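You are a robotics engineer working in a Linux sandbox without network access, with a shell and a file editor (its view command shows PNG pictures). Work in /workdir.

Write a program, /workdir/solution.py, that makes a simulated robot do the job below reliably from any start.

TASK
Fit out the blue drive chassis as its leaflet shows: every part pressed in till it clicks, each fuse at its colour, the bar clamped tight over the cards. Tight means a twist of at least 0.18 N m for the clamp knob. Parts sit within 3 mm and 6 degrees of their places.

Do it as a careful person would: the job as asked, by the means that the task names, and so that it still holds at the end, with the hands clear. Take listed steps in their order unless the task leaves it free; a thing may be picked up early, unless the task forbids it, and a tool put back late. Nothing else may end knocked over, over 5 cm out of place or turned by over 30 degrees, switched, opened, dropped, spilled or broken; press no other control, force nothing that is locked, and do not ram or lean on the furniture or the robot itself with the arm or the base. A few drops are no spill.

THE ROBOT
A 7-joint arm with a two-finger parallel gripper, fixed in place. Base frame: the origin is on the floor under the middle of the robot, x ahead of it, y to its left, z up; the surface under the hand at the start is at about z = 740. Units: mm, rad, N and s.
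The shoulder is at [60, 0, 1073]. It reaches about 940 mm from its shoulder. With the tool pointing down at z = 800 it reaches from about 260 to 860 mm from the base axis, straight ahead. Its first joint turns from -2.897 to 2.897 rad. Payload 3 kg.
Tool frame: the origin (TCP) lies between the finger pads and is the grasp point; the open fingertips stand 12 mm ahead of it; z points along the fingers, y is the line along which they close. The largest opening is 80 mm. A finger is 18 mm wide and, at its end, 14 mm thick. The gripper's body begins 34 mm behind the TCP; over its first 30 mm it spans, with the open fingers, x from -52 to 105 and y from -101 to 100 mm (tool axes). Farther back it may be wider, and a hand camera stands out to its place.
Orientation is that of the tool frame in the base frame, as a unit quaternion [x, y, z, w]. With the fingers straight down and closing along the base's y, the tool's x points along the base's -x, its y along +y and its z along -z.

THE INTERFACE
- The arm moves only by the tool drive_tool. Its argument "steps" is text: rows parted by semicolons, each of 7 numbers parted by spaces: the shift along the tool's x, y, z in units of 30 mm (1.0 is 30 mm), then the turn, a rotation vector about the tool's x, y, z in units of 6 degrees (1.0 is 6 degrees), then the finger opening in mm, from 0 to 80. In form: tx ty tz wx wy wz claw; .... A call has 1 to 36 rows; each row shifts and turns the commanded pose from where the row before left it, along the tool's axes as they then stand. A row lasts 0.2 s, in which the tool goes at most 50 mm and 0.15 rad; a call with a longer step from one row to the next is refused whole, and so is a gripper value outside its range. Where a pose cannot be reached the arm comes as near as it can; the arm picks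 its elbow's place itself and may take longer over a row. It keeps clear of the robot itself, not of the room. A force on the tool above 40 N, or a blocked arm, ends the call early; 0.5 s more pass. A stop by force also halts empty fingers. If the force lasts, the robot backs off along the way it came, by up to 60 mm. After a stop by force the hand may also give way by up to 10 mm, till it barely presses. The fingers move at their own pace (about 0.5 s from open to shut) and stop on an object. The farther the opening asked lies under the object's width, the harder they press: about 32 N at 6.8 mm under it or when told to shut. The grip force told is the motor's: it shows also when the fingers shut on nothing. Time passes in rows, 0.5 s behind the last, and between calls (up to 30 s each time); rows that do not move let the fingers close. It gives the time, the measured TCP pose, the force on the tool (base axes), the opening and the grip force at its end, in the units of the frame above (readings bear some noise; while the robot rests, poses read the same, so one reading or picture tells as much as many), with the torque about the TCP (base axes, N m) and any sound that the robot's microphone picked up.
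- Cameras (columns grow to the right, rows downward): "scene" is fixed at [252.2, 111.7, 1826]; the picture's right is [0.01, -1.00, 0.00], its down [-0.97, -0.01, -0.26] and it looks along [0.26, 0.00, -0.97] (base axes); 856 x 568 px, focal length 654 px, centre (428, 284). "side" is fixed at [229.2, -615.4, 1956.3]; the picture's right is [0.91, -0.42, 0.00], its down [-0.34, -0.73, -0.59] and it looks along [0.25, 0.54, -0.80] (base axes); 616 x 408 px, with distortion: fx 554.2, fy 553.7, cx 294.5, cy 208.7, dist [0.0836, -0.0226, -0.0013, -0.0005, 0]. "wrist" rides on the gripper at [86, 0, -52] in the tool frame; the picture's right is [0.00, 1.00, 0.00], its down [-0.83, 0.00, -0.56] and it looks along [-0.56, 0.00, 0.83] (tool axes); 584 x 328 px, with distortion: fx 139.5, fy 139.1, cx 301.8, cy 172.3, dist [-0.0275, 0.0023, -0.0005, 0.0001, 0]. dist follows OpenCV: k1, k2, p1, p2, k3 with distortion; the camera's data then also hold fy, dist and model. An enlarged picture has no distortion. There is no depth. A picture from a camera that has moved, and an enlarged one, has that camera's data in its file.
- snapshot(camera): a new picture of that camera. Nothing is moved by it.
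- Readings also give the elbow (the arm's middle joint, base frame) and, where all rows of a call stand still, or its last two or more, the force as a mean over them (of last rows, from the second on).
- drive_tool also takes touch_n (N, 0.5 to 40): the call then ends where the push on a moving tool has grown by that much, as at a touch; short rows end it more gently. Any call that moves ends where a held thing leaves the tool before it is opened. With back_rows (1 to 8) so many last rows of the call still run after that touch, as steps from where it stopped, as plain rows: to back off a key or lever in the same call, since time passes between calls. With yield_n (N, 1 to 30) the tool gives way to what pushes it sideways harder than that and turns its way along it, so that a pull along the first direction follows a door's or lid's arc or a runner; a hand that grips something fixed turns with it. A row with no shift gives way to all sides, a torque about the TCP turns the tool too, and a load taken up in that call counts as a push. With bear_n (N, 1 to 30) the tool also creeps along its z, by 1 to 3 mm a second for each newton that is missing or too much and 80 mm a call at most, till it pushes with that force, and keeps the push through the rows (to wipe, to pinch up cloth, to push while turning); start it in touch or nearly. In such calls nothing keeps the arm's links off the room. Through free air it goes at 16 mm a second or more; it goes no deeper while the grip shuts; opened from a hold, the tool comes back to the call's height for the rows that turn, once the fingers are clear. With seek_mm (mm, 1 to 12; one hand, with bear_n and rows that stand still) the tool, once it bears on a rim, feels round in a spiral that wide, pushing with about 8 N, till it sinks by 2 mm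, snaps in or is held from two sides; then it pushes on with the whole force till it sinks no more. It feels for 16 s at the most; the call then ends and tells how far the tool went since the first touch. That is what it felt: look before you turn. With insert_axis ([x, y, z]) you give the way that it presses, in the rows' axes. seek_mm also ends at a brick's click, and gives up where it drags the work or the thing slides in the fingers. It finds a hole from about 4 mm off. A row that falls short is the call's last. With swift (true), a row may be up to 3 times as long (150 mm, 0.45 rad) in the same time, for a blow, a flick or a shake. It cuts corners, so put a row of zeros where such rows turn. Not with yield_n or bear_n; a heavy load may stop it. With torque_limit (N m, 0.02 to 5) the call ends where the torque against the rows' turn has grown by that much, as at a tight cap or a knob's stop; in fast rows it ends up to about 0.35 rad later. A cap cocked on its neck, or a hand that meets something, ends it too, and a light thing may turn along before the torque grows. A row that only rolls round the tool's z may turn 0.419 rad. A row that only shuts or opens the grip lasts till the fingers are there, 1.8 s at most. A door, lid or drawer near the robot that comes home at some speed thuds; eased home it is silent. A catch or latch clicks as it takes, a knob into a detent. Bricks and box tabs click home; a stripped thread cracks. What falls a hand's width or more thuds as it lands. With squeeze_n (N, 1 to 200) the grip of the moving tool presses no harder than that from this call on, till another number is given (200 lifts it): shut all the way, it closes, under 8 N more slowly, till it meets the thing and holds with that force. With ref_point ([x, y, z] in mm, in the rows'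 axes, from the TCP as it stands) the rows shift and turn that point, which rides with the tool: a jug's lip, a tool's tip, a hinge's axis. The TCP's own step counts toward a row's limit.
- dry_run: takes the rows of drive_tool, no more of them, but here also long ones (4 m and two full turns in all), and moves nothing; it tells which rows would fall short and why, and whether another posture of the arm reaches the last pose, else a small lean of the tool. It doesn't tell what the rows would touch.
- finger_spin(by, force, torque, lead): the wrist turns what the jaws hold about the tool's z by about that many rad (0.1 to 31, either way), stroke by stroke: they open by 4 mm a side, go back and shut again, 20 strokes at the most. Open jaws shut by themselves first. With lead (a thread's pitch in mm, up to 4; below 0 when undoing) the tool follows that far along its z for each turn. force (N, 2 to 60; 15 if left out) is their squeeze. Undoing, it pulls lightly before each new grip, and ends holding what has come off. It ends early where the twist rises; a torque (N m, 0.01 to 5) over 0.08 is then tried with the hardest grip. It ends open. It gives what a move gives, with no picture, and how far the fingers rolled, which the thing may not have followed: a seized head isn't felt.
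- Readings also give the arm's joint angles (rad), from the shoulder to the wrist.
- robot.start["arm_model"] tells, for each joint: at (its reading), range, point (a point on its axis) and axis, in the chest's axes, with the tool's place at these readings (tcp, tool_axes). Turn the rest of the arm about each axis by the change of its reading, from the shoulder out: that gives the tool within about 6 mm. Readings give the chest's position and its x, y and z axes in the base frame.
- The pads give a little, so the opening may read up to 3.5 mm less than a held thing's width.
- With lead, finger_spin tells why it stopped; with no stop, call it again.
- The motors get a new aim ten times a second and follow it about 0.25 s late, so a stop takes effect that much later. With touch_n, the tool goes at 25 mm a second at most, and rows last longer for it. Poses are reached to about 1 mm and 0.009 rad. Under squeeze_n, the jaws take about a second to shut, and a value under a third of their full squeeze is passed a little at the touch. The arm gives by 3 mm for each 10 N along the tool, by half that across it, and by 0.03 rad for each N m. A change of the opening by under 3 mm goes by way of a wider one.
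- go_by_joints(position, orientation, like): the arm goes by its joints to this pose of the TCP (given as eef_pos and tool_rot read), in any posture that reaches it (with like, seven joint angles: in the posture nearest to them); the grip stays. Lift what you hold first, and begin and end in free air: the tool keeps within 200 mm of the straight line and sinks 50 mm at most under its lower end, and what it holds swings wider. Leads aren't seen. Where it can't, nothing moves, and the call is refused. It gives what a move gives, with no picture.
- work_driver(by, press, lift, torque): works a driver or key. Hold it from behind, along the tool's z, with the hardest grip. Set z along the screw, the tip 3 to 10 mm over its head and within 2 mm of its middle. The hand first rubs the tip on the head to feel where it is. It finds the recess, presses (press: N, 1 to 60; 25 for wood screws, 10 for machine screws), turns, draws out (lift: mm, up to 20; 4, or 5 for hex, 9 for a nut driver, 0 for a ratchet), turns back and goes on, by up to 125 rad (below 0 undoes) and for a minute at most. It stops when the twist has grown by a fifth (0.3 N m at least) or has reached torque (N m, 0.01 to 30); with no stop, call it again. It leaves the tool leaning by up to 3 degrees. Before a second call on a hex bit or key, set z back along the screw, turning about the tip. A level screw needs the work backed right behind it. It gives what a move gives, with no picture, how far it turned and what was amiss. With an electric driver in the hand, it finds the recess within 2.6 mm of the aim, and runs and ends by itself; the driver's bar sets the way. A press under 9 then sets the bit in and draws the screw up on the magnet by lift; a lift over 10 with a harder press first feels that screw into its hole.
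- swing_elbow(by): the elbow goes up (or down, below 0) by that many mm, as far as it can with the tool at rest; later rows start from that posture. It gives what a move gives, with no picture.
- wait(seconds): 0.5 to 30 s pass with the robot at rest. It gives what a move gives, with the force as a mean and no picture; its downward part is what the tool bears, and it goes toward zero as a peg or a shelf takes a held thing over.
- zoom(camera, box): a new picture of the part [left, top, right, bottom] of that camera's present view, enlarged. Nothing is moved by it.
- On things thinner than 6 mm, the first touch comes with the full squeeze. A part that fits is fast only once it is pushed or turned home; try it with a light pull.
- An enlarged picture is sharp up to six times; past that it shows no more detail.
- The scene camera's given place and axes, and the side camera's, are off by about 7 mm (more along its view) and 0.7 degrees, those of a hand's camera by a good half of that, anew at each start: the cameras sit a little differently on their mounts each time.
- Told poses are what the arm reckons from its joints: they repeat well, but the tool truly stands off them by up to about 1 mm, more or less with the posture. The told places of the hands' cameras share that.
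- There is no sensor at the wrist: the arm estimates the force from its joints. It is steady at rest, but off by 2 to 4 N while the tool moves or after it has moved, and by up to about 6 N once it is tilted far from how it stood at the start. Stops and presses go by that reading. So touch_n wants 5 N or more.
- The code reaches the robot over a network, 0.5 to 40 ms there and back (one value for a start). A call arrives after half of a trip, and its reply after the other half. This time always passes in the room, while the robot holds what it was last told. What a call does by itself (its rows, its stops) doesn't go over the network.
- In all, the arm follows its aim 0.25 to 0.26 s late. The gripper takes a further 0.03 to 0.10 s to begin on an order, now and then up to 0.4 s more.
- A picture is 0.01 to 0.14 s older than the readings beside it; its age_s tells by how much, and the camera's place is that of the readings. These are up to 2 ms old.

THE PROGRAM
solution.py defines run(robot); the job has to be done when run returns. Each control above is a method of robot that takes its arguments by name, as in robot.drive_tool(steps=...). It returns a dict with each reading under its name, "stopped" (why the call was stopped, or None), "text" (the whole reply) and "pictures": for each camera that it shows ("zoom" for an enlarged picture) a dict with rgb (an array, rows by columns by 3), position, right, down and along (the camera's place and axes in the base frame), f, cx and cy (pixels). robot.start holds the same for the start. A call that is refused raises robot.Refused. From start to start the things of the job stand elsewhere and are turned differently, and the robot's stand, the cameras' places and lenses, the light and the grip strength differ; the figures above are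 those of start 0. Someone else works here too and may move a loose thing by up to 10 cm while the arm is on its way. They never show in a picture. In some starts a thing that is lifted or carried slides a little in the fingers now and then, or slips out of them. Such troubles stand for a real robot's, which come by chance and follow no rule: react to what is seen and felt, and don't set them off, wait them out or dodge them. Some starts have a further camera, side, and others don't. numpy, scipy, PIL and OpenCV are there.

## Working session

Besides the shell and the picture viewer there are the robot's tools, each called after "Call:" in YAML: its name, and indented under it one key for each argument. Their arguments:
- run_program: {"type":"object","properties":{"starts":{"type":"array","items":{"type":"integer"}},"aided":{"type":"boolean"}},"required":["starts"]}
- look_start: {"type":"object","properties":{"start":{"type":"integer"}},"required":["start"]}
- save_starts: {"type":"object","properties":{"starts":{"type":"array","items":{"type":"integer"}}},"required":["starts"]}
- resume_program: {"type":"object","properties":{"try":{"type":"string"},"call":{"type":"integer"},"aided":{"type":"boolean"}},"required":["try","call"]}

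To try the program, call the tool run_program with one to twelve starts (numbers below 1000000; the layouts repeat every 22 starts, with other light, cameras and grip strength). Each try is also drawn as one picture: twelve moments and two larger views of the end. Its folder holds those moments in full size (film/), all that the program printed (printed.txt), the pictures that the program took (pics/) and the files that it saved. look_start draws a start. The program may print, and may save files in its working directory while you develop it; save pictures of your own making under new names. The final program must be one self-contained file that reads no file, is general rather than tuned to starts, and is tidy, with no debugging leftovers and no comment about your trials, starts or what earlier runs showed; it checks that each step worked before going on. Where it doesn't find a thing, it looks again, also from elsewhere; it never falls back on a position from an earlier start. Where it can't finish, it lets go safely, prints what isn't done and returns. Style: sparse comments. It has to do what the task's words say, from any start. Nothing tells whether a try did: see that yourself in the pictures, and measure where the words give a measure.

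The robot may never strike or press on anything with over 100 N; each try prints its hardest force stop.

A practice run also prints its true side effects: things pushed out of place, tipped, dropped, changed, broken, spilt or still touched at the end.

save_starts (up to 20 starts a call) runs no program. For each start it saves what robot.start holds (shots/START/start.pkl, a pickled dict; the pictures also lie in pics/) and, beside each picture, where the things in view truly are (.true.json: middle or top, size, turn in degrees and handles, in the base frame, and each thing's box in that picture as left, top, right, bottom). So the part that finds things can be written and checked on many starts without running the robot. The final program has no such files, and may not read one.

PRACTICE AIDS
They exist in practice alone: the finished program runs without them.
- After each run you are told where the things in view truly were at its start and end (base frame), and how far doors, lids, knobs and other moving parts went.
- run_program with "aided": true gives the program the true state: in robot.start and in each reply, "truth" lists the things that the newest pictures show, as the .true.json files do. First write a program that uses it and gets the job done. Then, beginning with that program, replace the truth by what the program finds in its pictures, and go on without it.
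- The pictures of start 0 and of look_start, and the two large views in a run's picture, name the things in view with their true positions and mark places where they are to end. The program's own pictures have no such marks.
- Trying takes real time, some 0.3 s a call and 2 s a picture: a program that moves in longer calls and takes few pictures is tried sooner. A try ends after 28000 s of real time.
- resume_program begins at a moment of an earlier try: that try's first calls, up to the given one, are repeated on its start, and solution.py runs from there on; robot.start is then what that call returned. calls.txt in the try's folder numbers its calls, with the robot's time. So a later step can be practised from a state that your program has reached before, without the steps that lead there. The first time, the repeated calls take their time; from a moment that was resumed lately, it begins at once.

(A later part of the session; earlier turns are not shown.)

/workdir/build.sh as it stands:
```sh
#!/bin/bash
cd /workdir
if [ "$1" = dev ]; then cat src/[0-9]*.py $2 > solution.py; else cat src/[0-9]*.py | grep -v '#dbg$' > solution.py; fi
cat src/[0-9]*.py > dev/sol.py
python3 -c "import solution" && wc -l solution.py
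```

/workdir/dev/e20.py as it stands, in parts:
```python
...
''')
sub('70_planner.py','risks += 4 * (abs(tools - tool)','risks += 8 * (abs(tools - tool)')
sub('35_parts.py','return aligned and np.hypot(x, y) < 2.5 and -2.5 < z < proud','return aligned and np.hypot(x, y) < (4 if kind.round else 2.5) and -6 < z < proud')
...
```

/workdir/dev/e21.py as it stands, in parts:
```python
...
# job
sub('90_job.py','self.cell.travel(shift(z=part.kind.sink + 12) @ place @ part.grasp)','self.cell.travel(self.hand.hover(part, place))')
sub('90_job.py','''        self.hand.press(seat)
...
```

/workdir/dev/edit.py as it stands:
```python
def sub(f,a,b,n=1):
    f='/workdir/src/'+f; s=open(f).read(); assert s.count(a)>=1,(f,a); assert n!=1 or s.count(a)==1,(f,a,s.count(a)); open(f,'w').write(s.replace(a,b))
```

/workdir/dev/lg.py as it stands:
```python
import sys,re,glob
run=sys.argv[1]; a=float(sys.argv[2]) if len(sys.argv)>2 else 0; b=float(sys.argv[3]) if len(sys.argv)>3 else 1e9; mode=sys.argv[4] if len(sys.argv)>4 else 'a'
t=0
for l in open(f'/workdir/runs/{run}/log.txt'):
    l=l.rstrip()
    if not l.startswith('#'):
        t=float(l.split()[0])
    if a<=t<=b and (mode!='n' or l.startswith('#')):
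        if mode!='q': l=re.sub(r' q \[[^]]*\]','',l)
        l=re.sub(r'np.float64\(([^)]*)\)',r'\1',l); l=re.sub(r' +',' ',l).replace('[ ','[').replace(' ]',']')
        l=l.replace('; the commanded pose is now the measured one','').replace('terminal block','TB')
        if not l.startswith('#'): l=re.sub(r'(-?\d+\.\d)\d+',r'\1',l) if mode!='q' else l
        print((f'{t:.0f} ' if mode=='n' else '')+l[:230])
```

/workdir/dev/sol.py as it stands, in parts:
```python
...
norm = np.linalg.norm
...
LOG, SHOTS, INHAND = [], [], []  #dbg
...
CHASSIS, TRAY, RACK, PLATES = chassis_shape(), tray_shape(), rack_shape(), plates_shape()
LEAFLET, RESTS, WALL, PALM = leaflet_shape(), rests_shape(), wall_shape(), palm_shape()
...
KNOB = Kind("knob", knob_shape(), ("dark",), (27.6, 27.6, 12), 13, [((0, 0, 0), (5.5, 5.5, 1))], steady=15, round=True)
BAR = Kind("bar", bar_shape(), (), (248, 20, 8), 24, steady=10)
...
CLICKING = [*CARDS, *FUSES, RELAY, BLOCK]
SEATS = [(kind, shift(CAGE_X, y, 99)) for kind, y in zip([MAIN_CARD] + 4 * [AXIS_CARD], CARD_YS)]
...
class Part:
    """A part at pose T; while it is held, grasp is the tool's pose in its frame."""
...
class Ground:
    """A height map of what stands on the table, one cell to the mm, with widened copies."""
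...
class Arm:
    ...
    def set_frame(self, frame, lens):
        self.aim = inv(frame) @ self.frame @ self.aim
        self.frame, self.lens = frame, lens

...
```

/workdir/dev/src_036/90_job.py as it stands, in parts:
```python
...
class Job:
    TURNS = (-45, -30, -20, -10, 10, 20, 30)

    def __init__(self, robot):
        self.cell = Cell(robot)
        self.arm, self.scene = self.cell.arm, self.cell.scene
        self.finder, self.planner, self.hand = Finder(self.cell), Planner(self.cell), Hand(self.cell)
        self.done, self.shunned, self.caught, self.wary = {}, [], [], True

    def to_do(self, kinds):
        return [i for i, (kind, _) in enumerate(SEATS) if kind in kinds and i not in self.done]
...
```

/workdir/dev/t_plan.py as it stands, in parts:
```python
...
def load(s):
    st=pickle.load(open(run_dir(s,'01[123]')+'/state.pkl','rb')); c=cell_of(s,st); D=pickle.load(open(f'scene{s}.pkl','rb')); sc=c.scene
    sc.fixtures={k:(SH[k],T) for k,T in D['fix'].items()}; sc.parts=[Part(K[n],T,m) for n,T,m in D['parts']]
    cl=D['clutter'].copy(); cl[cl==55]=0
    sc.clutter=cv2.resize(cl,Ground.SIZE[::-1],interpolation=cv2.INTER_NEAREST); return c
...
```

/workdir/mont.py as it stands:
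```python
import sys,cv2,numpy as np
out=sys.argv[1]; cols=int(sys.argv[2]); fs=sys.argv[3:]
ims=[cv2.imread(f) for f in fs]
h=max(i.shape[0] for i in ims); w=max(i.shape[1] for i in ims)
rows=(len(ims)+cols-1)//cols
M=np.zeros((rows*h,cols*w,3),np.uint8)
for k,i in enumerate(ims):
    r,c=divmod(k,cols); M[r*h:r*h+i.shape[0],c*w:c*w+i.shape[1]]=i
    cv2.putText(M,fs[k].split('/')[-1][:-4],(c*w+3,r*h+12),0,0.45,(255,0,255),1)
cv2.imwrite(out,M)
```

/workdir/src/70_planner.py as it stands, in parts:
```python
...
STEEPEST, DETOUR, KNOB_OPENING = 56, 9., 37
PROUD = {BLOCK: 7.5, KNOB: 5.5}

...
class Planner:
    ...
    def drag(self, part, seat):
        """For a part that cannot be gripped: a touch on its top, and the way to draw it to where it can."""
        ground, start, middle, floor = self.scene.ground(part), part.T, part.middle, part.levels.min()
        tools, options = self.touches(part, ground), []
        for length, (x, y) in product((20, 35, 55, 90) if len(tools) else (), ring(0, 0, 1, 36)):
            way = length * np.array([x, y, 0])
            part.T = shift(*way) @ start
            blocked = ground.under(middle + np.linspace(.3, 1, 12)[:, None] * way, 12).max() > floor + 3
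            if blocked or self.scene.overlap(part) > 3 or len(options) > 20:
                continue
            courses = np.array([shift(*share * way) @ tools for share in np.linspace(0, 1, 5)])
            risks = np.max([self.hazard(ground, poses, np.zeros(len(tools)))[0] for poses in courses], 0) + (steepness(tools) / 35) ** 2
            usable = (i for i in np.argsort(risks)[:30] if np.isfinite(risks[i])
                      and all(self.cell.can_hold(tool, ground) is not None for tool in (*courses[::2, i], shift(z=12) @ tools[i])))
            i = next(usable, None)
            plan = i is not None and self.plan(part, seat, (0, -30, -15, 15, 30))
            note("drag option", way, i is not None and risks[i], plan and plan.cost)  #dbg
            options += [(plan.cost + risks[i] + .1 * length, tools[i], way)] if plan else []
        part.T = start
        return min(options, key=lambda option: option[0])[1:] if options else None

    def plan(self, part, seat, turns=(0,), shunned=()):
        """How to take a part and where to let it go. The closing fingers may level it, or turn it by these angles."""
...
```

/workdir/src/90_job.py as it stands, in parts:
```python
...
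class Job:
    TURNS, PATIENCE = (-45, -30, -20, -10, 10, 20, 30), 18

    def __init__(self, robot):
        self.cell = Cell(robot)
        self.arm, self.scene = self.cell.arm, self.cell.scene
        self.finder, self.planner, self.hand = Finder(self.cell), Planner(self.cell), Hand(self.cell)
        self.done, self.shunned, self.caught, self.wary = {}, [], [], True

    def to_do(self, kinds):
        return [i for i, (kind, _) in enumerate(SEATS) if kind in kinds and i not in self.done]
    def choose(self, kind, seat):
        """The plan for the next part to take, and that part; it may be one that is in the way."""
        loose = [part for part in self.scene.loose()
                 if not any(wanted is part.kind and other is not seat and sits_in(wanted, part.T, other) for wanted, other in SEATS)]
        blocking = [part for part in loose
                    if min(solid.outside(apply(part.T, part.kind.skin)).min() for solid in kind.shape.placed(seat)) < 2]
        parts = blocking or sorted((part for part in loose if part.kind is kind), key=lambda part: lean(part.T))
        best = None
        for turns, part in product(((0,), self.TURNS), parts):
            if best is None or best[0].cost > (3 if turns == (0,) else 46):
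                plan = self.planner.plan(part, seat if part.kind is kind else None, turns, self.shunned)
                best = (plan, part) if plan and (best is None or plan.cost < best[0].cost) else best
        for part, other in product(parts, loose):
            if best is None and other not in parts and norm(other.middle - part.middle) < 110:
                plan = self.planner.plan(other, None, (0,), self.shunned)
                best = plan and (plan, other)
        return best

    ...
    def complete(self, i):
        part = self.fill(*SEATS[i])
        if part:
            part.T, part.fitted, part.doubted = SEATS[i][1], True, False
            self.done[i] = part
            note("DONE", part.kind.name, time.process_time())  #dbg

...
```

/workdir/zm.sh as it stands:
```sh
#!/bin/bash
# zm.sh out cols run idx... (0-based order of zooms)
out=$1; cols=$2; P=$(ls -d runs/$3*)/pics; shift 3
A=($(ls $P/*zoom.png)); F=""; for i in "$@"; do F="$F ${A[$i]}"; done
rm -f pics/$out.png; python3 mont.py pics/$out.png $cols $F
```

```bash
cd /workdir; python3 - <<'E'
import sys; sys.path.insert(0,'dev')
from edit import sub
sub('70_planner.py','self.plan(part, seat, (0, -30, -15, 15, 30))','self.plan(part, seat, (0, *TURNS))')
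sub('70_planner.py','''PROUD = {''','''TURNS = (-45, -30, -20, -10, 10, 20, 30)
PROUD = {''')
sub('90_job.py','''    TURNS, PATIENCE = (-45, -30, -20, -10, 10, 20, 30), 18
''','''    PATIENCE = 18
''')
sub('90_job.py','self.TURNS','TURNS')
E
cat > dev/x_end.py <<'E'


def setup(robot, run, shot):
    st = pickle.load(open(f'/workdir/runs/{run}/state.pkl', 'rb'))
    now = robot.start
    robot.start = pickle.load(open(f'/workdir/shots/{shot}/start.pkl', 'rb'))
    job = Job(robot); arm, sc = job.arm, job.scene
    arm.reading = now; arm.aim = arm.tool; arm.opening = arm.width
    arm.mount = st['mount']
    arm.set_frame(st['frame'], st['lens'])
    S = {'chassis':CHASSIS,'wall':WALL,'leaflet':LEAFLET,'other leaflet':LEAFLET,'tray':TRAY,'rack':RACK,'rests':RESTS,'plates':PLATES}
    K = {k.name: k for k in CLICKING + [BAR, KNOB]}
    sc.clutter = cv2.resize(st['clutter'], Ground.SIZE[::-1], interpolation=cv2.INTER_NEAREST)
    sc.fixtures = {k: (S[k], T) for k, T in st['fix'].items()}
    sc.parts = [Part(K[n], T, m) for n, T, m in st['parts']]
    for i, (k, T) in enumerate(SEATS):
        for p in sc.parts:
            if p.kind is k and norm((p.T - T)[:3, 3]) < 2: p.fitted = True; job.done[i] = p
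    return job, arm, sc


def finish():
    open("log.txt", "w").write("\n".join(LOG))
    print("\n".join(l[:150] for l in LOG if l.startswith(("# REL", "# TROUBLE", "# DONE", "# found", "# plan", "# drag")) and not l.startswith("# drag option")))
E
cat > dev/x1.py <<'E'


def run(robot):
    job, arm, sc = setup(robot, '037_start68', 68)
    try:
        job.complete(7)
    except Exception: traceback.print_exc()
    finish()
E
cat dev/x_end.py dev/x1.py > dev/x.py; ./build.sh dev dev/x.py
```

```text
2662 solution.py
```

Call:
resume_program:
  try: "037_start68"
  call: 714

```text
start 68: the program ran to its end; ended at 1383 s after 137 calls; force stops 0; side effects: none; picture: runs/046_start68/film.png
truly, at the start (base frame, mm): retaining bar middle [541.0, 241.0, 756.0], turned -74.0 degrees; main card middle [673.0, 552.0, 788.0], turned -102.0 degrees; axis card middle [685.0, 608.0, 788.0], turned -102.0 degrees; axis card middle [660.0, 490.0, 788.0], turned -102.0 degrees; axis card middle [679.0, 578.0, 788.0], turned -102.0 degrees; axis card middle [666.0, 520.0, 788.0], turned -102.0 degrees; yellow fuse middle [610.0, 10.0, 763.0], turned -90.0 degrees; green fuse middle [517.0, -86.0, 744.0], turned 7.0 degrees; orange fuse middle [610.0, 56.0, 763.0], turned -90.0 degrees; relay middle [726.0, -106.0, 758.0], turned 61.0 degrees; relay middle [930.0, -45.0, 758.0], turned 110.0 degrees; terminal block middle [484.0, -29.0, 754.0], turned 108.0 degrees; terminal block middle [819.0, 26.0, 754.0], turned -46.0 degrees; terminal block middle [677.0, 105.0, 754.0], turned 34.0 degrees; terminal block middle [940.0, 13.0, 754.0], turned -79.0 degrees; clamp knob middle [437.0, 452.0, 748.0], turned 118.0 degrees
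truly, at the end (base frame, mm): retaining bar middle [751.0, 274.0, 844.0], turned -90.0 degrees; main card middle [751.0, 339.0, 798.0], turned -90.0 degrees; axis card middle [751.0, 208.0, 798.0], turned -90.0 degrees; axis card middle [750.0, 305.0, 797.0], turned -90.0 degrees; axis card middle [750.0, 240.0, 798.0], turned -90.0 degrees; axis card middle [750.0, 273.0, 797.0], turned -90.0 degrees; yellow fuse middle [653.0, 400.0, 769.0], turned -90.0 degrees; green fuse middle [653.0, 373.0, 769.0], turned 90.0 degrees; orange fuse middle [652.0, 346.0, 769.0], turned 90.0 degrees; relay middle [652.0, 308.0, 771.0], turned -90.0 degrees; relay middle [652.0, 264.0, 772.0], turned 90.0 degrees; terminal block middle [652.0, 227.0, 768.0], turned 90.0 degrees; terminal block middle [652.0, 173.0, 768.0], turned -90.0 degrees; terminal block middle [652.0, 200.0, 768.0], turned -90.0 degrees; terminal block middle [949.0, 17.0, 754.0], turned -47.0 degrees; clamp knob middle [750.0, 163.0, 856.0], turned -96.0 degrees
At 1244 s the fingers did not get hold of the orange fuse.
At 1344 s the orange fuse did not sit in the fingers as expected.
# drag orange fuse [-24.33  58.66  16.65] (np.float64(24.99999999999997), array([  3.47, -19.7 ,   0.  ]))
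# found orange fuse [-21.99  41.36  16.96] up [-0.02 -1.   -0.03] yaw 150.16 merit 0.71
# plan orange fuse [-21.99  41.36  16.96] cost 62.79 home False tilt 21.48 opening 48.01 [  0.   -11.7  -15.75]
# TROUBLE the fingers did not get hold of the orange fuse
# found orange fuse [-17.99  46.57  16.68] up [ 0.01  1.   -0.01] yaw 1.3 merit 0.77
# plan orange fuse [-17.99  46.57  16.68] cost 57.85 home False tilt 20.77 opening 36.5 [ -0.    11.7  -15.75]
# found orange fuse [-208.19  161.29    4.49] up [ 0.    1.   -0.01] yaw 29.99 merit 0.77
# plan orange fuse [-208.19  161.29    4.49] cost 21.72 home False tilt 45.74 opening 40.8 [ 0.   11.31 -5.09]
# found orange fuse [ -24.35 -248.3    27.25] up [0.09 0.33 0.94] yaw -1.63 merit 0.84
# plan orange fuse [ -24.35 -248.3    27.25] cost 4.96 home True tilt 15.15 opening 22.24 [ 0.7   0.   -2.78]
# TROUBLE the orange fuse did not sit in the fingers as expected
# found orange fuse [ -23.82 -247.76   27.16] up [0.09 0.32 0.94] yaw -2.13 merit 0.84
# plan orange fuse [ -23.82 -247.76   27.16] cost 4.96 home True tilt 15.53 opening 22.24 [-0.    0.   -1.75]
# DONE orange fuse 22.32
```

```bash
cd /workdir; python3 dev/lg.py 046_start68 0 1275 a | grep -v "drag option" | cut -c1-200 | head -70; ./zm.sh a 4 046_start68 0 1 2 4 5 6 9 10
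```

```text
# drag orange fuse [-24.33 58.66 16.65] (24.99999999999997, array([3.47, -19.7 , 0.]))
1221.3 [-20.7 58.7 48.1] tilt [-0.0 -25.4] yaw 0.0 err [0.5 0.1 0.3] F [0.5, 1.6, 0.0] Tz -0.2 w 0.0 25.0
1223.0 [-21. 58.9 35.2] tilt [-0.2 -25.3] yaw -0.1 err [0.0 0.2 4.3] F [0.5, 0.4, 0.5] Tz -0.1 w 0.0 25.6 stopped in row 4: the force on the tool changed by as much as was asked; the commanded pose no
1223.7 [-20.7 59.0 35.0] tilt [0.0 -25.5] yaw -0.1 err [0.3 0.3 4.1] F [1.1, 1.3, 5.5] Tz -0.1 w 0.0 25.8
1224.4 [-20.7 59.0 35.0] tilt [0.0 -25.5] yaw 0.0 err [0.3 0.3 2.] F [2.1, 2.4, 3.1] Tz -0.1 w 0.0 25.4
1225.7 [-17.4 39.6 35.0] tilt [0.0 -25.4] yaw 0.0 err [0.1 0.6 2.0] F [-1.5, 3.7, 5.4] Tz -0.1 w 0.0 25.1
1226.9 [-17.2 38.6 51.9] tilt [-0.0 -25.3] yaw 0.0 err [0.3 -0.3 -1.0] F [-0.3, 1.0, -0.9] Tz -0.2 w 0.0 25.4
1228.0 [-18.3 38.5 132.8] tilt [-0.0 -25.4] yaw 0.0 err [-0.7 -0.5 -0.1] F [0.6, 1.0, -2.4] Tz -0.1 w 0.0 26.0
1229.8 [72.6 37.7 193.5] tilt [-0.0 -0.3] yaw 0.0 err [-0.3 -0.2 -0.1] F [0.0, 1.4, -0.5] Tz -0.0 w 80.0 0.0
1231.5 [-41.2 100.8 157.2] tilt [-0.0 -0.3] yaw 0.0 err [0.3 0.7 -0.1] F [-1.9, 1.1, 0.7] Tz -0.1 w 80.0 0.1
1233.5 [-6.8 -26.4 156.5] tilt [0.0 -0.4] yaw 30.1 err [0.4 -0.3 -0.8] F [-0.5, 0.7, 0.4] Tz -0.2 w 80.0 0.2
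# examine [-20.86 38.96 16.65] [('orange fuse', 0.71, 0.12)] [1, 3, 2]
# found orange fuse [-21.99 41.36 16.96] up [-0.02 -1. -0.03] yaw 150.16 merit 0.71
# plan orange fuse [-21.99 41.36 16.96] cost 62.79 home False tilt 21.48 opening 48.01 [0. -11.7 -15.75]
1238.5 [-22.3 45.6 54.6] tilt [2.0 -21.5] yaw 0.0 err [-0.0 0.0 -0.1] F [0.7, 0.1, 0.0] Tz -0.1 w 48.0 0.0
# sight 4 orange fuse [0.18 0.05 0.55 0.24 -0.94 -0.05] 51 0.7
1239.3 [-22.6 45.1 41.5] tilt [1.7 -21.3] yaw 0.5 err [0.2 -0.1 0.9] F [-1.1, 0.8, -0.8] Tz -0.1 w 48.0 0.1
1240.4 [-21.9 45.9 28.7] tilt [1.7 -21.3] yaw 0.5 err [0.9 0.2 0.0] F [0.2, 0.6, -1.0] Tz -0.1 w 48.0 0.0
1241.5 [-21.8 46.2 32.3] tilt [2.0 -21.4] yaw 1.0 err [1.0 0.5 3.6] F [-0.9, 1.7, 5.3] Tz -0.3 w 20.8 36.7
1243.0 [-21.8 45.9 32.4] tilt [1.9 -21.2] yaw 1.0 err [1.0 0.2 3.7] F [0.1, 1.3, -0.2] Tz -0.2 w 47.8 0.1
1244.2 [-22.9 45.3 50.1] tilt [1.9 -21.2] yaw 1.0 err [-0.0 0.0 -0.4] F [-0.8, 1.9, 0.7] Tz -0.3 w 47.8 0.1
# TROUBLE the fingers did not get hold of the orange fuse
1245.1 [-23.7 45.5 130.2] tilt [1.9 -21.2] yaw 1.1 err [-0.8 0.1 -0.3] F [1.2, 1.9, -0.7] Tz -0.2 w 47.8 0.1
1246.8 [71.8 40.0 195.2] tilt [-0.0 -0.3] yaw 0.1 err [-0.0 -0.3 1.2] F [-1.1, -1.0, 0.4] Tz -0.1 w 79.8 0.1
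1248.5 [-42.5 102.7 157.7] tilt [-0.0 -0.4] yaw 0.1 err [0.2 0.2 0.0] F [-0.9, 1.2, -0.7] Tz -0.1 w 79.8 0.1
1250.5 [-8.5 -23.4 157.9] tilt [0.0 -0.3] yaw 29.9 err [-0.0 0.3 0.2] F [-2.5, -1.1, -1.8] Tz -0.0 w 79.8 0.0
# examine [-21.99 41.36 16.96] [('orange fuse', 0.77, 0.19)] [5, 6, 7]
# found orange fuse [-17.99 46.57 16.68] up [0.01 1. -0.01] yaw 1.3 merit 0.77
# plan orange fuse [-17.99 46.57 16.68] cost 57.85 home False tilt 20.77 opening 36.5 [-0. 11.7 -15.75]
1255.3 [-17.3 51.1 53.0] tilt [1.1 -20.9] yaw 1.2 err [0.9 -0.1 -0.1] F [-1.1, 3.0, -0.5] Tz -0.3 w 36.8 0.1
# sight 8 orange fuse [-0.89 -0.1 0.04 -0.21 -0.01 -0.39] 80 0.8
1256.0 [-18.4 51.5 38.4] tilt [0.7 -20.7] yaw 1.2 err [0.6 0.2 -0.5] F [-0.4, 2.9, -0.2] Tz -0.2 w 36.8 0.0
1256.8 [-18.6 51.4 38.3] tilt [0.7 -20.7] yaw 1.2 err [0.8 0.2 -0.9] F [-1.9, 2.0, 0.0] Tz -0.1 w 36.8 0.0
1257.5 [-18.7 51.2 39.2] tilt [0.7 -20.7] yaw 1.2 err [0.9 0.1 -0.4] F [-1.8, 1.6, 0.0] Tz -0.1 w 36.8 0.0
1258.6 [-19.1 51.0 28.6] tilt [0.7 -20.7] yaw 1.2 err [0.5 -0.1 -0.3] F [-0.4, 2.5, -1.1] Tz -0.2 w 36.8 0.1
1259.7 [-19.1 51.0 28.6] tilt [0.7 -20.7] yaw 1.2 err [0.5 -0.1 -0.3] F [0.1, 1.6, -0.8] Tz -0.2 w 30.5 35.8
1261.1 [-19.0 50.5 50.6] tilt [0.7 -20.7] yaw 1.2 err [0.6 -0.6 -0.3] F [-0.8, 1.4, -1.1] Tz -0.1 w 30.5 35.5
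1262.0 [-18.8 50.6 50.5] tilt [0.7 -20.7] yaw 1.2 err [0.8 -0.5 -0.4] F [-1.3, 1.1, -1.0] Tz -0.1 w 30.5 36.2
# in hand 9 orange fuse [0.07 0.53 0.23 0.07 0.31 -0.11] merit 0.49 moved 0.63
# deliver 31.92 False [-204.62 150.69 4.45] 90.0 20.7
1266.1 [-212.1 163.9 38.0] tilt [10.4 -18.1] yaw 29.6 err [0.1 0.1 -0.7] F [0.1, 1.4, -0.7] Tz -0.0 w 30.5 35.9
# in hand 10 orange fuse [0.05 -0.15 -0. 0.13 -0.12 -0.17] merit 0.84 moved 0.24
1266.8 [-212.0 164.0 28.6] tilt [10.4 -18.1] yaw 29.6 err [0.2 0.1 -0.1] F [0.2, 0.2, -0.4] Tz -0.1 w 30.5 35.8
1267.5 [-212.2 163.9 28.5] tilt [10.3 -18.0] yaw 29.6 err [0.1 -0.0 -0.2] F [0.5, 0.9, 0.0] Tz -0.1 w 30.5 36.2
1268.7 [-211.4 164.3 16.7] tilt [10.3 -18.0] yaw 29.6 err [0.9 0.3 0.7] F [-0.6, 1.1, 1.0] Tz 0.0 w 30.5 36.5
1269.8 [-211.6 164.2 15.4] tilt [10.3 -18.0] yaw 29.6 err [0.7 0.2 -0.5] F [-0.7, 2.7, -1.8] Tz -0.1 w 42.5 0.2
1270.9 [-212.2 164.0 31.1] tilt [10.3 -18.0] yaw 29.6 err [0.1 0.1 -0.8] F [-1.6, 1.0, -2.0] Tz -0.2 w 42.5 0.0
1272.8 [-126.5 203.1 182.0] tilt [0.0 -0.2] yaw 30.1 err [-0.2 0.2 0.5] F [-1.0, 0.6, 0.4] Tz -0.0 w 80.0 0.1
1274.6 [-257.7 203.2 144.8] tilt [0.0 -0.2] yaw 29.9 err [-0.0 0.4 -0.3] F [-0.3, 2.6, 0.4] Tz -0.1 w 80.0 0.1
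```

View /workdir/pics/a.png

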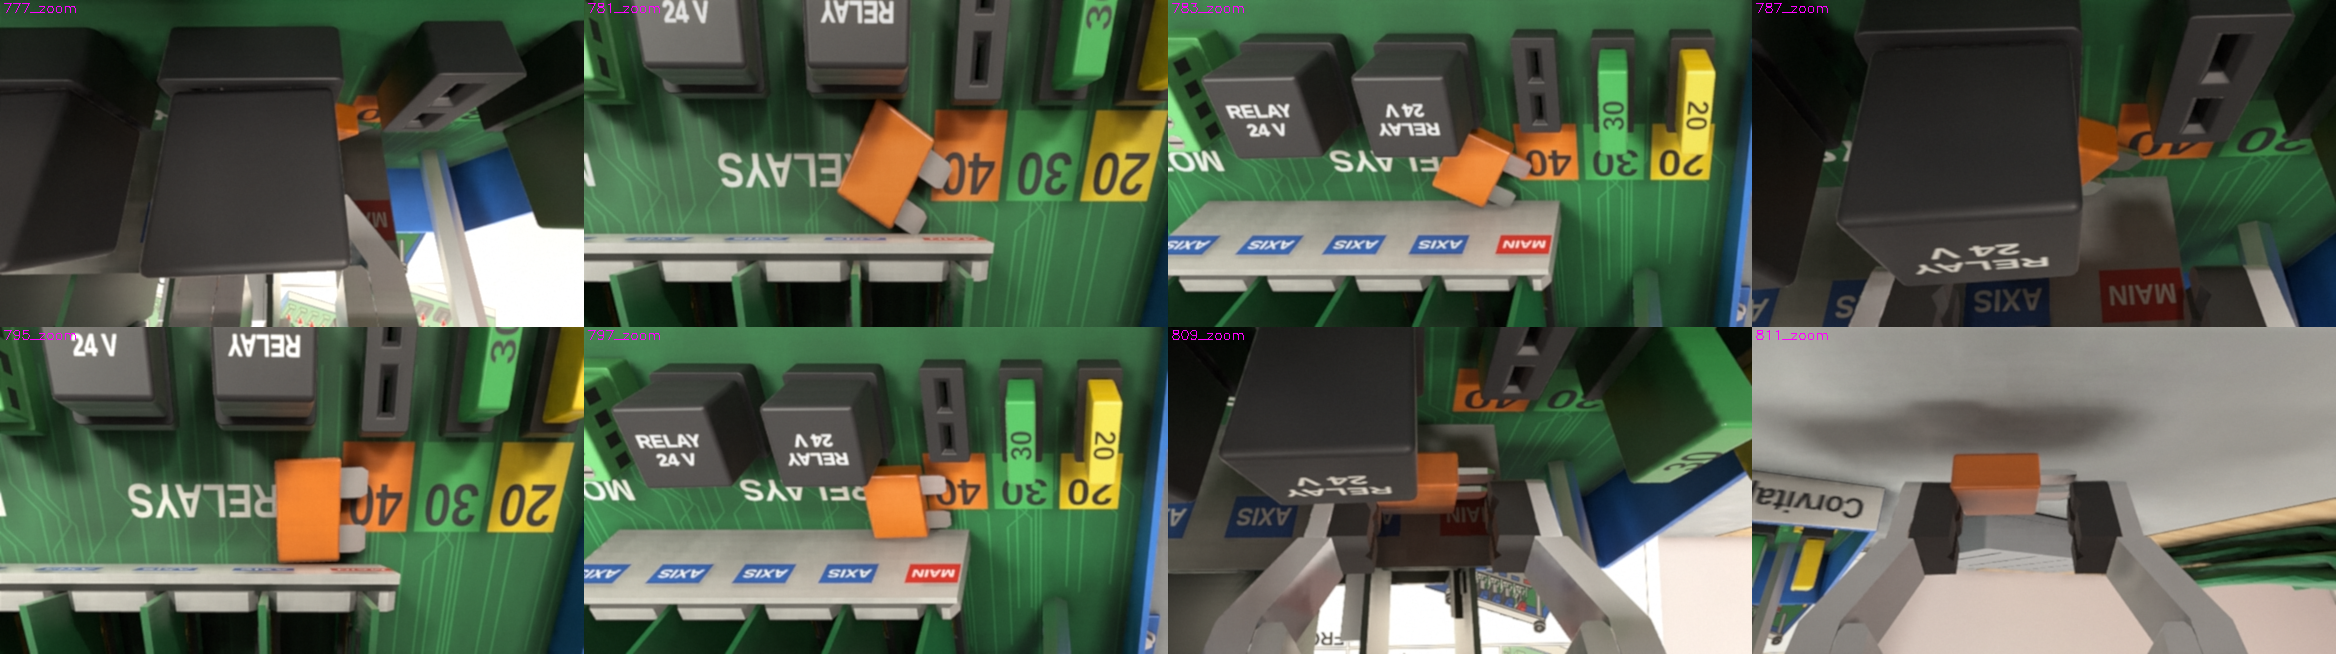

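```bash
cd /workdir; ./build.sh dev; rm -rf dev/src_046; cp -r src dev/src_046
```

```text
2630 solution.py
```

Call:
run_program:
  starts: [86,87,83,95]

```text
start 86: the program ran to its end; ended at 1432 s after 1034 calls; force stops 0; side effects: none; picture: runs/047_start86/film.png
truly, at the start (base frame, mm): retaining bar middle [561.0, 79.0, 756.0], turned -86.0 degrees; main card middle [618.0, 321.0, 788.0], turned -74.0 degrees; axis card middle [602.0, 376.0, 788.0], turned -74.0 degrees; axis card middle [635.0, 261.0, 788.0], turned -74.0 degrees; axis card middle [610.0, 347.0, 788.0], turned -74.0 degrees; axis card middle [627.0, 290.0, 788.0], turned -74.0 degrees; yellow fuse middle [540.0, -195.0, 744.0], turned 22.0 degrees; green fuse middle [610.0, -236.0, 763.0], turned -90.0 degrees; orange fuse middle [610.0, -92.0, 744.0], turned -170.0 degrees; relay middle [728.0, -97.0, 762.0], turned -49.0 degrees; relay middle [582.0, -296.0, 758.0], turned -151.0 degrees; terminal block middle [469.0, -194.0, 754.0], turned 88.0 degrees; terminal block middle [869.0, -197.0, 754.0], turned -50.0 degrees; terminal block middle [755.0, -298.0, 746.0], turned 116.0 degrees; terminal block middle [698.0, -297.0, 754.0], turned 174.0 degrees; clamp knob middle [755.0, 296.0, 748.0], turned 146.0 degrees
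truly, at the end (base frame, mm): retaining bar middle [749.0, 75.0, 844.0], turned 90.0 degrees; main card middle [750.0, 140.0, 797.0], turned -90.0 degrees; axis card middle [750.0, 41.0, 798.0], turned -90.0 degrees; axis card middle [750.0, 73.0, 798.0], turned -90.0 degrees; axis card middle [751.0, 9.0, 798.0], turned -90.0 degrees; axis card middle [751.0, 105.0, 797.0], turned -90.0 degrees; yellow fuse middle [652.0, 200.0, 770.0], turned -90.0 degrees; green fuse middle [652.0, 173.0, 769.0], turned 90.0 degrees; orange fuse middle [653.0, 146.0, 770.0], turned 90.0 degrees; relay middle [653.0, 64.0, 772.0], turned -90.0 degrees; relay middle [652.0, 109.0, 772.0], turned -90.0 degrees; terminal block middle [652.0, 27.0, 768.0], turned 90.0 degrees; terminal block middle [652.0, 0.0, 768.0], turned -90.0 degrees; terminal block middle [652.0, -54.0, 768.0], turned 89.0 degrees; terminal block middle [652.0, -27.0, 768.0], turned -90.0 degrees; clamp knob middle [750.0, 187.0, 856.0], turned 156.0 degrees
At 571 s the relay did not sit in the fingers as expected.
At 797 s the terminal block is no longer where it was.
The chassis is fitted out.
cpu 78 MB 995

start 87: the program ran to its end; ended at 1457 s after 1023 calls; force stops 0; side effects: none; picture: runs/047_start87/film.png
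truly, at the start (base frame, mm): retaining bar middle [568.0, 34.0, 756.0], turned -93.0 degrees; main card middle [704.0, 308.0, 788.0], turned -94.0 degrees; axis card middle [708.0, 365.0, 788.0], turned -94.0 degrees; axis card middle [699.0, 245.0, 788.0], turned -94.0 degrees; axis card middle [706.0, 335.0, 788.0], turned -94.0 degrees; axis card middle [701.0, 275.0, 788.0], turned -94.0 degrees; yellow fuse middle [610.0, -240.0, 763.0], turned -90.0 degrees; green fuse middle [597.0, -337.0, 744.0], turned 23.0 degrees; orange fuse middle [586.0, -137.0, 744.0], turned -114.0 degrees; relay middle [691.0, -363.0, 758.0], turned -61.0 degrees; relay middle [795.0, -150.0, 758.0], turned 32.0 degrees; terminal block middle [811.0, -369.0, 754.0], turned -126.0 degrees; terminal block middle [478.0, 19.0, 754.0], turned 60.0 degrees; terminal block middle [459.0, -244.0, 754.0], turned 159.0 degrees; terminal block middle [838.0, -240.0, 754.0], turned 20.0 degrees; clamp knob middle [485.0, 186.0, 748.0], turned -118.0 degrees
truly, at the end (base frame, mm): retaining bar middle [750.0, 24.0, 844.0], turned 90.0 degrees; main card middle [750.0, 89.0, 797.0], turned -90.0 degrees; axis card middle [750.0, 55.0, 797.0], turned -90.0 degrees; axis card middle [750.0, -42.0, 797.0], turned -90.0 degrees; axis card middle [751.0, 23.0, 797.0], turned -90.0 degrees; axis card middle [751.0, -9.0, 798.0], turned -90.0 degrees; yellow fuse middle [652.0, 150.0, 770.0], turned -90.0 degrees; green fuse middle [653.0, 123.0, 769.0], turned -90.0 degrees; orange fuse middle [653.0, 96.0, 770.0], turned 90.0 degrees; relay middle [653.0, 58.0, 772.0], turned -90.0 degrees; relay middle [653.0, 13.0, 772.0], turned 90.0 degrees; terminal block middle [652.0, -77.0,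 768.0], turned -90.0 degrees; terminal block middle [652.0, -104.0, 768.0], turned 90.0 degrees; terminal block middle [652.0, -23.0, 768.0], turned -90.0 degrees; terminal block middle [652.0, -50.0, 768.0], turned 90.0 degrees; clamp knob middle [750.0, -87.0, 856.0], turned -34.0 degrees
At 602 s the terminal block slipped out of the fingers.
At 666 s the terminal block slipped out of the fingers.
At 701 s the fingers did not get hold of the terminal block.
The chassis is fitted out.
cpu 88 MB 967

start 83: the program ran to its end; ended at 1535 s after 1036 calls; force stops 0; side effects: none; picture: runs/047_start83/film.png
truly, at the start (base frame, mm): retaining bar middle [564.0, 55.0, 756.0], turned -86.0 degrees; main card middle [623.0, 345.0, 788.0], turned -88.0 degrees; axis card middle [620.0, 402.0, 788.0], turned -88.0 degrees; axis card middle [625.0, 282.0, 788.0], turned -88.0 degrees; axis card middle [622.0, 372.0, 788.0], turned -88.0 degrees; axis card middle [624.0, 312.0, 788.0], turned -88.0 degrees; yellow fuse middle [610.0, -190.0, 763.0], turned -90.0 degrees; green fuse middle [553.0, -317.0, 744.0], turned -155.0 degrees; orange fuse middle [586.0, -145.0, 764.0], turned 90.0 degrees; relay middle [426.0, -217.0, 758.0], turned -103.0 degrees; relay middle [843.0, -228.0, 754.0], turned -94.0 degrees; terminal block middle [648.0, -95.0, 754.0], turned -56.0 degrees; terminal block middle [807.0, -92.0, 754.0], turned -163.0 degrees; terminal block middle [547.0, -217.0, 754.0], turned 124.0 degrees; terminal block middle [479.0, 67.0, 754.0], turned -136.0 degrees; clamp knob middle [747.0, 300.0, 748.0], turned 79.0 degrees
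truly, at the end (base frame, mm): retaining bar middle [749.0, 75.0, 844.0], turned -90.0 degrees; main card middle [751.0, 139.0, 797.0], turned -90.0 degrees; axis card middle [751.0, 41.0, 798.0], turned -90.0 degrees; axis card middle [750.0, 73.0, 797.0], turned -90.0 degrees; axis card middle [750.0, 8.0, 797.0], turned -90.0 degrees; axis card middle [751.0, 105.0, 797.0], turned -90.0 degrees; yellow fuse middle [651.0, 200.0, 770.0], turned 90.0 degrees; green fuse middle [653.0, 173.0, 770.0], turned 90.0 degrees; orange fuse middle [652.0, 146.0, 770.0], turned -90.0 degrees; relay middle [653.0, 108.0, 772.0], turned -90.0 degrees; relay middle [652.0, 63.0, 772.0], turned -90.0 degrees; terminal block middle [652.0, 0.0, 768.0], turned 90.0 degrees; terminal block middle [652.0, -54.0, 768.0], turned -89.0 degrees; terminal block middle [652.0, -27.0, 768.0], turned 90.0 degrees; terminal block middle [652.0, 27.0, 768.0], turned 90.0 degrees; clamp knob middle [750.0, 187.0, 856.0], turned 74.0 degrees
At 550 s the orange fuse did not come free.
At 569 s the orange fuse did not sit in the fingers as expected.
The chassis is fitted out.
cpu 84 MB 957

start 95: the program ran to its end; ended at 2765 s after 2166 calls; force stops 0; side effects: none; picture: runs/047_start95/film.png
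truly, at the start (base frame, mm): retaining bar middle [556.0, 42.0, 756.0], turned -95.0 degrees; main card middle [616.0, 337.0, 788.0], turned -87.0 degrees; axis card middle [613.0, 394.0, 788.0], turned -87.0 degrees; axis card middle [619.0, 274.0, 788.0], turned -87.0 degrees; axis card middle [615.0, 364.0, 788.0], turned -87.0 degrees; axis card middle [618.0, 304.0, 788.0], turned -87.0 degrees; yellow fuse middle [610.0, -190.0, 763.0], turned -90.0 degrees; green fuse middle [640.0, -236.0, 764.0], turned -98.0 degrees; orange fuse middle [641.0, -99.0, 744.0], turned 31.0 degrees; relay middle [843.0, -237.0, 758.0], turned 164.0 degrees; relay middle [580.0, -306.0, 758.0], turned 31.0 degrees; terminal block middle [455.0, 32.0, 754.0], turned -88.0 degrees; terminal block middle [537.0, -119.0, 754.0], turned 145.0 degrees; terminal block middle [495.0, -139.0, 754.0], turned 149.0 degrees; terminal block middle [465.0, -27.0, 754.0], turned 177.0 degrees; clamp knob middle [783.0, 307.0, 748.0], turned 73.0 degrees
truly, at the end (base frame, mm): retaining bar middle [750.0, 76.0, 844.0], turned 90.0 degrees; main card middle [751.0, 139.0, 798.0], turned -90.0 degrees; axis card middle [750.0, 105.0, 798.0], turned -90.0 degrees; axis card middle [751.0, 40.0, 797.0], turned -90.0 degrees; axis card middle [750.0, 9.0, 797.0], turned -90.0 degrees; axis card middle [750.0, 72.0, 797.0], turned -90.0 degrees; yellow fuse middle [653.0, 200.0, 770.0], turned -90.0 degrees; green fuse middle [668.0, -256.0, 764.0], turned -104.0 degrees; orange fuse middle [685.0, -223.0, 761.0], turned 73.0 degrees; relay middle [652.0, 63.0, 772.0], turned -90.0 degrees; relay middle [653.0, 108.0, 771.0], turned 90.0 degrees; terminal block middle [652.0, -27.0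, 768.0], turned 90.0 degrees; terminal block middle [652.0, 0.0, 768.0], turned -90.0 degrees; terminal block middle [652.0, -54.0, 768.0], turned 90.0 degrees; terminal block middle [652.0, 27.0, 768.0], turned 90.0 degrees; clamp knob middle [750.0, 187.0, 856.0], turned 71.0 degrees
At 488 s the green fuse did not come free.
At 592 s the orange fuse is no longer where it was.
At 1436 s the terminal block did not sit in the fingers as expected.
At 1966 s the orange fuse did not sit in the fingers as expected.
At 2042 s the orange fuse slipped out of the fingers.
Not fitted: green fuse, orange fuse.
cpu 163 MB 935
```

```bash
cd /workdir; python3 dev/lg.py 047_start95 440 1100 n | grep -v "drag option" | grep -v "# examine\|# confirm\|# spots" | cut -c1-190 | head -120
```

```text
447 # found green fuse [-33.06 -330.62 29.22] up [-0.01 -0. 1.] yaw 159.11 merit 0.94
447 # tray [-11.06 -242.89 0.07 0.04 0.02 4.68] 0.1
447 # REL [-6.15 -67.01 39.91 -0.74 0.01 158.62] 0.5
453 # found green fuse [-32.49 -330.65 28.81] up [0.01 0.01 1.] yaw 159.66 merit 0.9
453 # tray [-4.42 -278.05 0.1 0.03 0.03 -0.7] 0.07
453 # REL [-5.33 -67.01 39.51 1.06 0.59 159.16] 0.87
461 # found green fuse [-32.55 -330.55 28.42] up [-0.01 -0. 1.] yaw 159.03 merit 0.92
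461 # tray [-1.24 -275.05 0.11 0.01 0.02 2.38] 0.08
461 # REL [-5.62 -66.95 39.11 -0.58 0.04 158.53] 0.39
467 # found green fuse [-32.75 -330.76 28.66] up [-0.02 0.01 1.] yaw 159.69 merit 0.91
467 # tray [-44.71 -266.77 0.12 0.03 0.01 -6.72] 0.12
467 # REL [-5.91 -67.04 39.35 -1.4 0.75 159.19] 1.1
475 # found green fuse [-32.94 -330.51 29.11] up [-0.01 -0. 1.] yaw 159.01 merit 0.95
475 # tray [-7.68 -245.62 0.17 0.03 0.02 -0.43] 0.1
475 # REL [-6.07 -66.89 39.8 -1.03 0.06 158.52] 0.71
481 # found green fuse [-32.47 -330.72 28.76] up [0.01 0.01 1.] yaw 159.75 merit 0.9
481 # tray [-3.01 -277.77 0.19 0.03 0.03 -0.69] 0.08
481 # REL [-5.36 -67.07 39.45 0.64 0.59 159.25] 0.62
488 # found green fuse [-32.69 -330.64 28.72] up [-0.01 -0. 1.] yaw 159.03 merit 0.92
488 # tray [-1.17 -274.55 0.01 0.01 0.01 2.8] 0.08
488 # REL [-5.77 -67.05 39.41 -0.62 -0.08 158.54] 0.42
488 # TROUBLE the green fuse did not come free
495 # found green fuse [-32.88 -330.77 28.67] up [-0.02 0.01 1.] yaw 159.68 merit 0.91
495 # plan orange fuse [-68.19 -169.65 6.25] cost 36.37 home False tilt 2.05 opening 39.8 [0. 9. -8.75]
502 # sight 120 orange fuse [-1.21 -0.02 1.53 0.07 -0.56 0.14] 78 0.75
508 # in hand 121 orange fuse [-0.24 0. -0.02 0. 0.97 -0.03] merit 0.8 moved 0.42
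508 # tray 0.3 0.09
508 # deliver 31.5 False [-229.25 160. 4.45] 90.0 1.01
513 # in hand 122 orange fuse [-0.09 -0.07 0.6 -0.12 0.25 0.07] merit 0.72 moved 0.68
526 # found orange fuse [-238.23 161.17 4.45] up [-0. 1. 0.] yaw 90.37 merit 0.82
526 # plan orange fuse [-238.23 161.17 4.45] cost 22.04 home False tilt 44.89 opening 40.8 [0. 11.31 -7.92]
531 # sight 126 orange fuse [-0.62 0.01 -0.02 -0.02 -0.19 0.01] 98 0.84
536 # in hand 127 orange fuse [0.27 0.04 -0.22 0. -0.47 0.01] merit 0.72 moved 0.43
536 # deliver 11.92 False [-23.71 -279.28 39.53] 8.98 35.46
543 # in hand 128 orange fuse [0.02 0.1 0.33 0. -1.27 0.01] merit 0.85 moved 0.75
543 # tray [3.09 -2.96 -0.03 -0.01 -0.01 0.] 0.2
549 # missed pocket 0
556 # missed pocket -2.5
561 # missed pocket 2.5
570 # missed pocket -5
576 # missed pocket 5
586 # found orange fuse [-22.56 -267.87 22.23] up [-0.02 1. -0.] yaw 179.3 merit 0.79
586 # plan orange fuse [-22.56 -267.87 22.23] cost 23.44 home False tilt 45.21 opening 40.8 [0. 12.02 -4.39]
592 # sight 132 orange fuse [-3.19 -0.07 -5.22 -0.01 0.23 -0.01] 98 0.1
592 # TROUBLE the orange fuse is no longer where it was
611 # found orange fuse [-49.53 -281.98 22.21] up [-0.01 1. 0.01] yaw 178.82 merit 0.8
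611 # plan orange fuse [-49.53 -281.98 22.21] cost 23.31 home False tilt 44.49 opening 40.8 [0. 12.02 -4.39]
615 # sight 140 orange fuse [-0.59 0.05 -0.25 -0.06 -0.41 0.04] 98 0.85
620 # in hand 141 orange fuse [0.28 0.07 -0.11 0. -1.01 -0.] merit 0.81 moved 0.41
620 # deliver 11.26 False [-23.5 -242.77 39.41] 4.98 39.02
626 # in hand 142 orange fuse [-0.06 0.01 0.04 0.04 -0.39 -0.04] merit 0.87 moved 0.28
626 # tray [-3.51 2.86 -0.29 -0.01 0.04 0.] 0.2
636 # missed pocket 0
640 # missed pocket -2.5
644 # missed pocket 2.5
649 # missed pocket -5
654 # missed pocket 5
664 # found orange fuse [-22.2 -237.25 22.26] up [0.01 -1. 0.01] yaw 0.17 merit 0.77
664 # plan orange fuse [-22.2 -237.25 22.26] cost 24.49 home False tilt 34.16 opening 40.8 [-0. -11.8 -4.93]
670 # sight 146 orange fuse [0.58 -0.05 0.21 -0.02 0.42 0.01] 116 0.86
675 # in hand 147 orange fuse [-0.3 0.09 -0.22 -0.06 0.13 0.06] merit 0.71 moved 0.4
675 # deliver 14.5 False [-23.48 -239.81 39.58] 12.98 41.96
680 # in hand 148 orange fuse [-0.01 -0.02 0.15 0.02 -0.45 -0.] merit 0.76 moved 0.34
680 # tray [2.95 0.06 -0.2 -0.01 0.01 0.] 0.29
685 # missed pocket 0
691 # missed pocket -2.5
696 # missed pocket 2.5
700 # missed pocket -5
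705 # missed pocket 5
716 # found orange fuse [-22.65 -223.61 22.31] up [-0.01 1. 0.01] yaw -174.54 merit 0.79
716 # plan orange fuse [-22.65 -223.61 22.31] cost 23.85 home False tilt 29.28 opening 40.8 [0. 11.39 -6.48]
722 # sight 152 orange fuse [1.08 -0.12 0.63 0.37 -0.34 0.11] 100 0.77
728 # in hand 153 orange fuse [-0.26 0.09 -0.56 0.15 -0.4 -0.14] merit 0.92 moved 0.83
728 # deliver 14.08 False [-23.75 -287.48 39.56] 13.02 47.18
735 # in hand 154 orange fuse [-0.1 0.06 0.24 0.05 -0.11 -0.04] merit 0.91 moved 0.3
735 # tray [-0.03 3.05 -0.02 -0. -0. 0.] 0.03
741 # missed pocket 0
745 # missed pocket -2.5
750 # missed pocket 2.5
756 # missed pocket -5
761 # missed pocket 5
772 # found orange fuse [-22.67 -287.13 22.26] up [0.02 1. 0.01] yaw -4.08 merit 0.83
772 # plan orange fuse [-22.67 -287.13 22.26] cost 22.89 home False tilt 29.61 opening 40.8 [0. 11.26 -4.25]
780 # sight 158 orange fuse [-0.05 -0.03 0.01 0.03 -0.15 -0.35] 70 0.84
785 # in hand 159 orange fuse [0.04 -0.02 -0.24 -0.06 -0.6 0.02] merit 0.87 moved 0.5
785 # deliver 13.89 False [-23.75 -286.01 39.53] 9.02 51.9
791 # in hand 160 orange fuse [0.31 0.09 -0.19 -0.08 0.15 0.05] merit 0.89 moved 0.42
791 # tray [3.05 -0.41 0.03 0. -0. -0.] 0.04
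796 # missed pocket 0
801 # missed pocket -2.5
805 # missed pocket 2.5
810 # missed pocket -5
815 # missed pocket 5
834 # found orange fuse [-21.44 -296.78 22.27] up [0.01 1. 0.] yaw -6.07 merit 0.83
834 # plan orange fuse [-21.44 -296.78 22.27] cost 24.08 home False tilt 30.0 opening 39.8 [0. 11.39 -6.48]
840 # sight 166 orange fuse [0.01 -0.02 0.19 -0.05 0.24 -0.12] 54 0.91
846 # in hand 167 orange fuse [-0.1 -0.02 -0.36 -0.1 -0.28 0.07] merit 0.92 moved 0.51
846 # deliver 14.1 False [-23.75 -287.48 39.56] 13.02 47.37
851 # in hand 168 orange fuse [0.42 0.14 -0.32 -0.02 0.27 0.02] merit 0.91 moved 0.62
851 # tray [-3.16 0.01 0.02 -0. -0. 0.01] 0.03
856 # missed pocket 0
861 # missed pocket -2.5
871 # missed pocket 2.5
880 # missed pocket -5
886 # missed pocket 5
896 # found orange fuse [-22.69 -295.54 22.29] up [0.01 1. 0.01] yaw -1.0 merit 0.78
896 # plan orange fuse [-22.69 -295.54 22.29] cost 23.34 home False tilt 29.58 opening 39.8 [0. 11.39 -6.48]
903 # sight 172 orange fuse [0.03 0.01 0.01 0.18 0.03 -0.32] 57 0.94
908 # in hand 173 orange fuse [0.03 -0.04 -0.28 -0.05 -0.52 0.05] merit 0.93 moved 0.48
908 # deliver 14.1 False [-23.75 -287.48 39.56] 13.02 47.46
914 # in hand 174 orange fuse [-0.09 0.2 1.58 -0. 1.47 0.] merit 0.88 moved 2.06
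914 # tray [-3.03 -0.55 0.05 0. -0. 0.] 0.06
918 # missed pocket 0
924 # missed pocket -2.5
928 # missed pocket 2.5
934 # missed pocket -5
940 # missed pocket 5
950 # found orange fuse [-21.96 -284.93 22.36] up [0.01 1. -0.01] yaw -1.69 merit 0.82
950 # plan orange fuse [-21.96 -284.93 22.36] cost 21.98 home False tilt 35.43 opening 40.8 [0. 11.3 -7.72]
956 # sight 178 orange fuse [0.01 -0.08 0.48 -0.35 0.29 -0.14] 47 0.9
```

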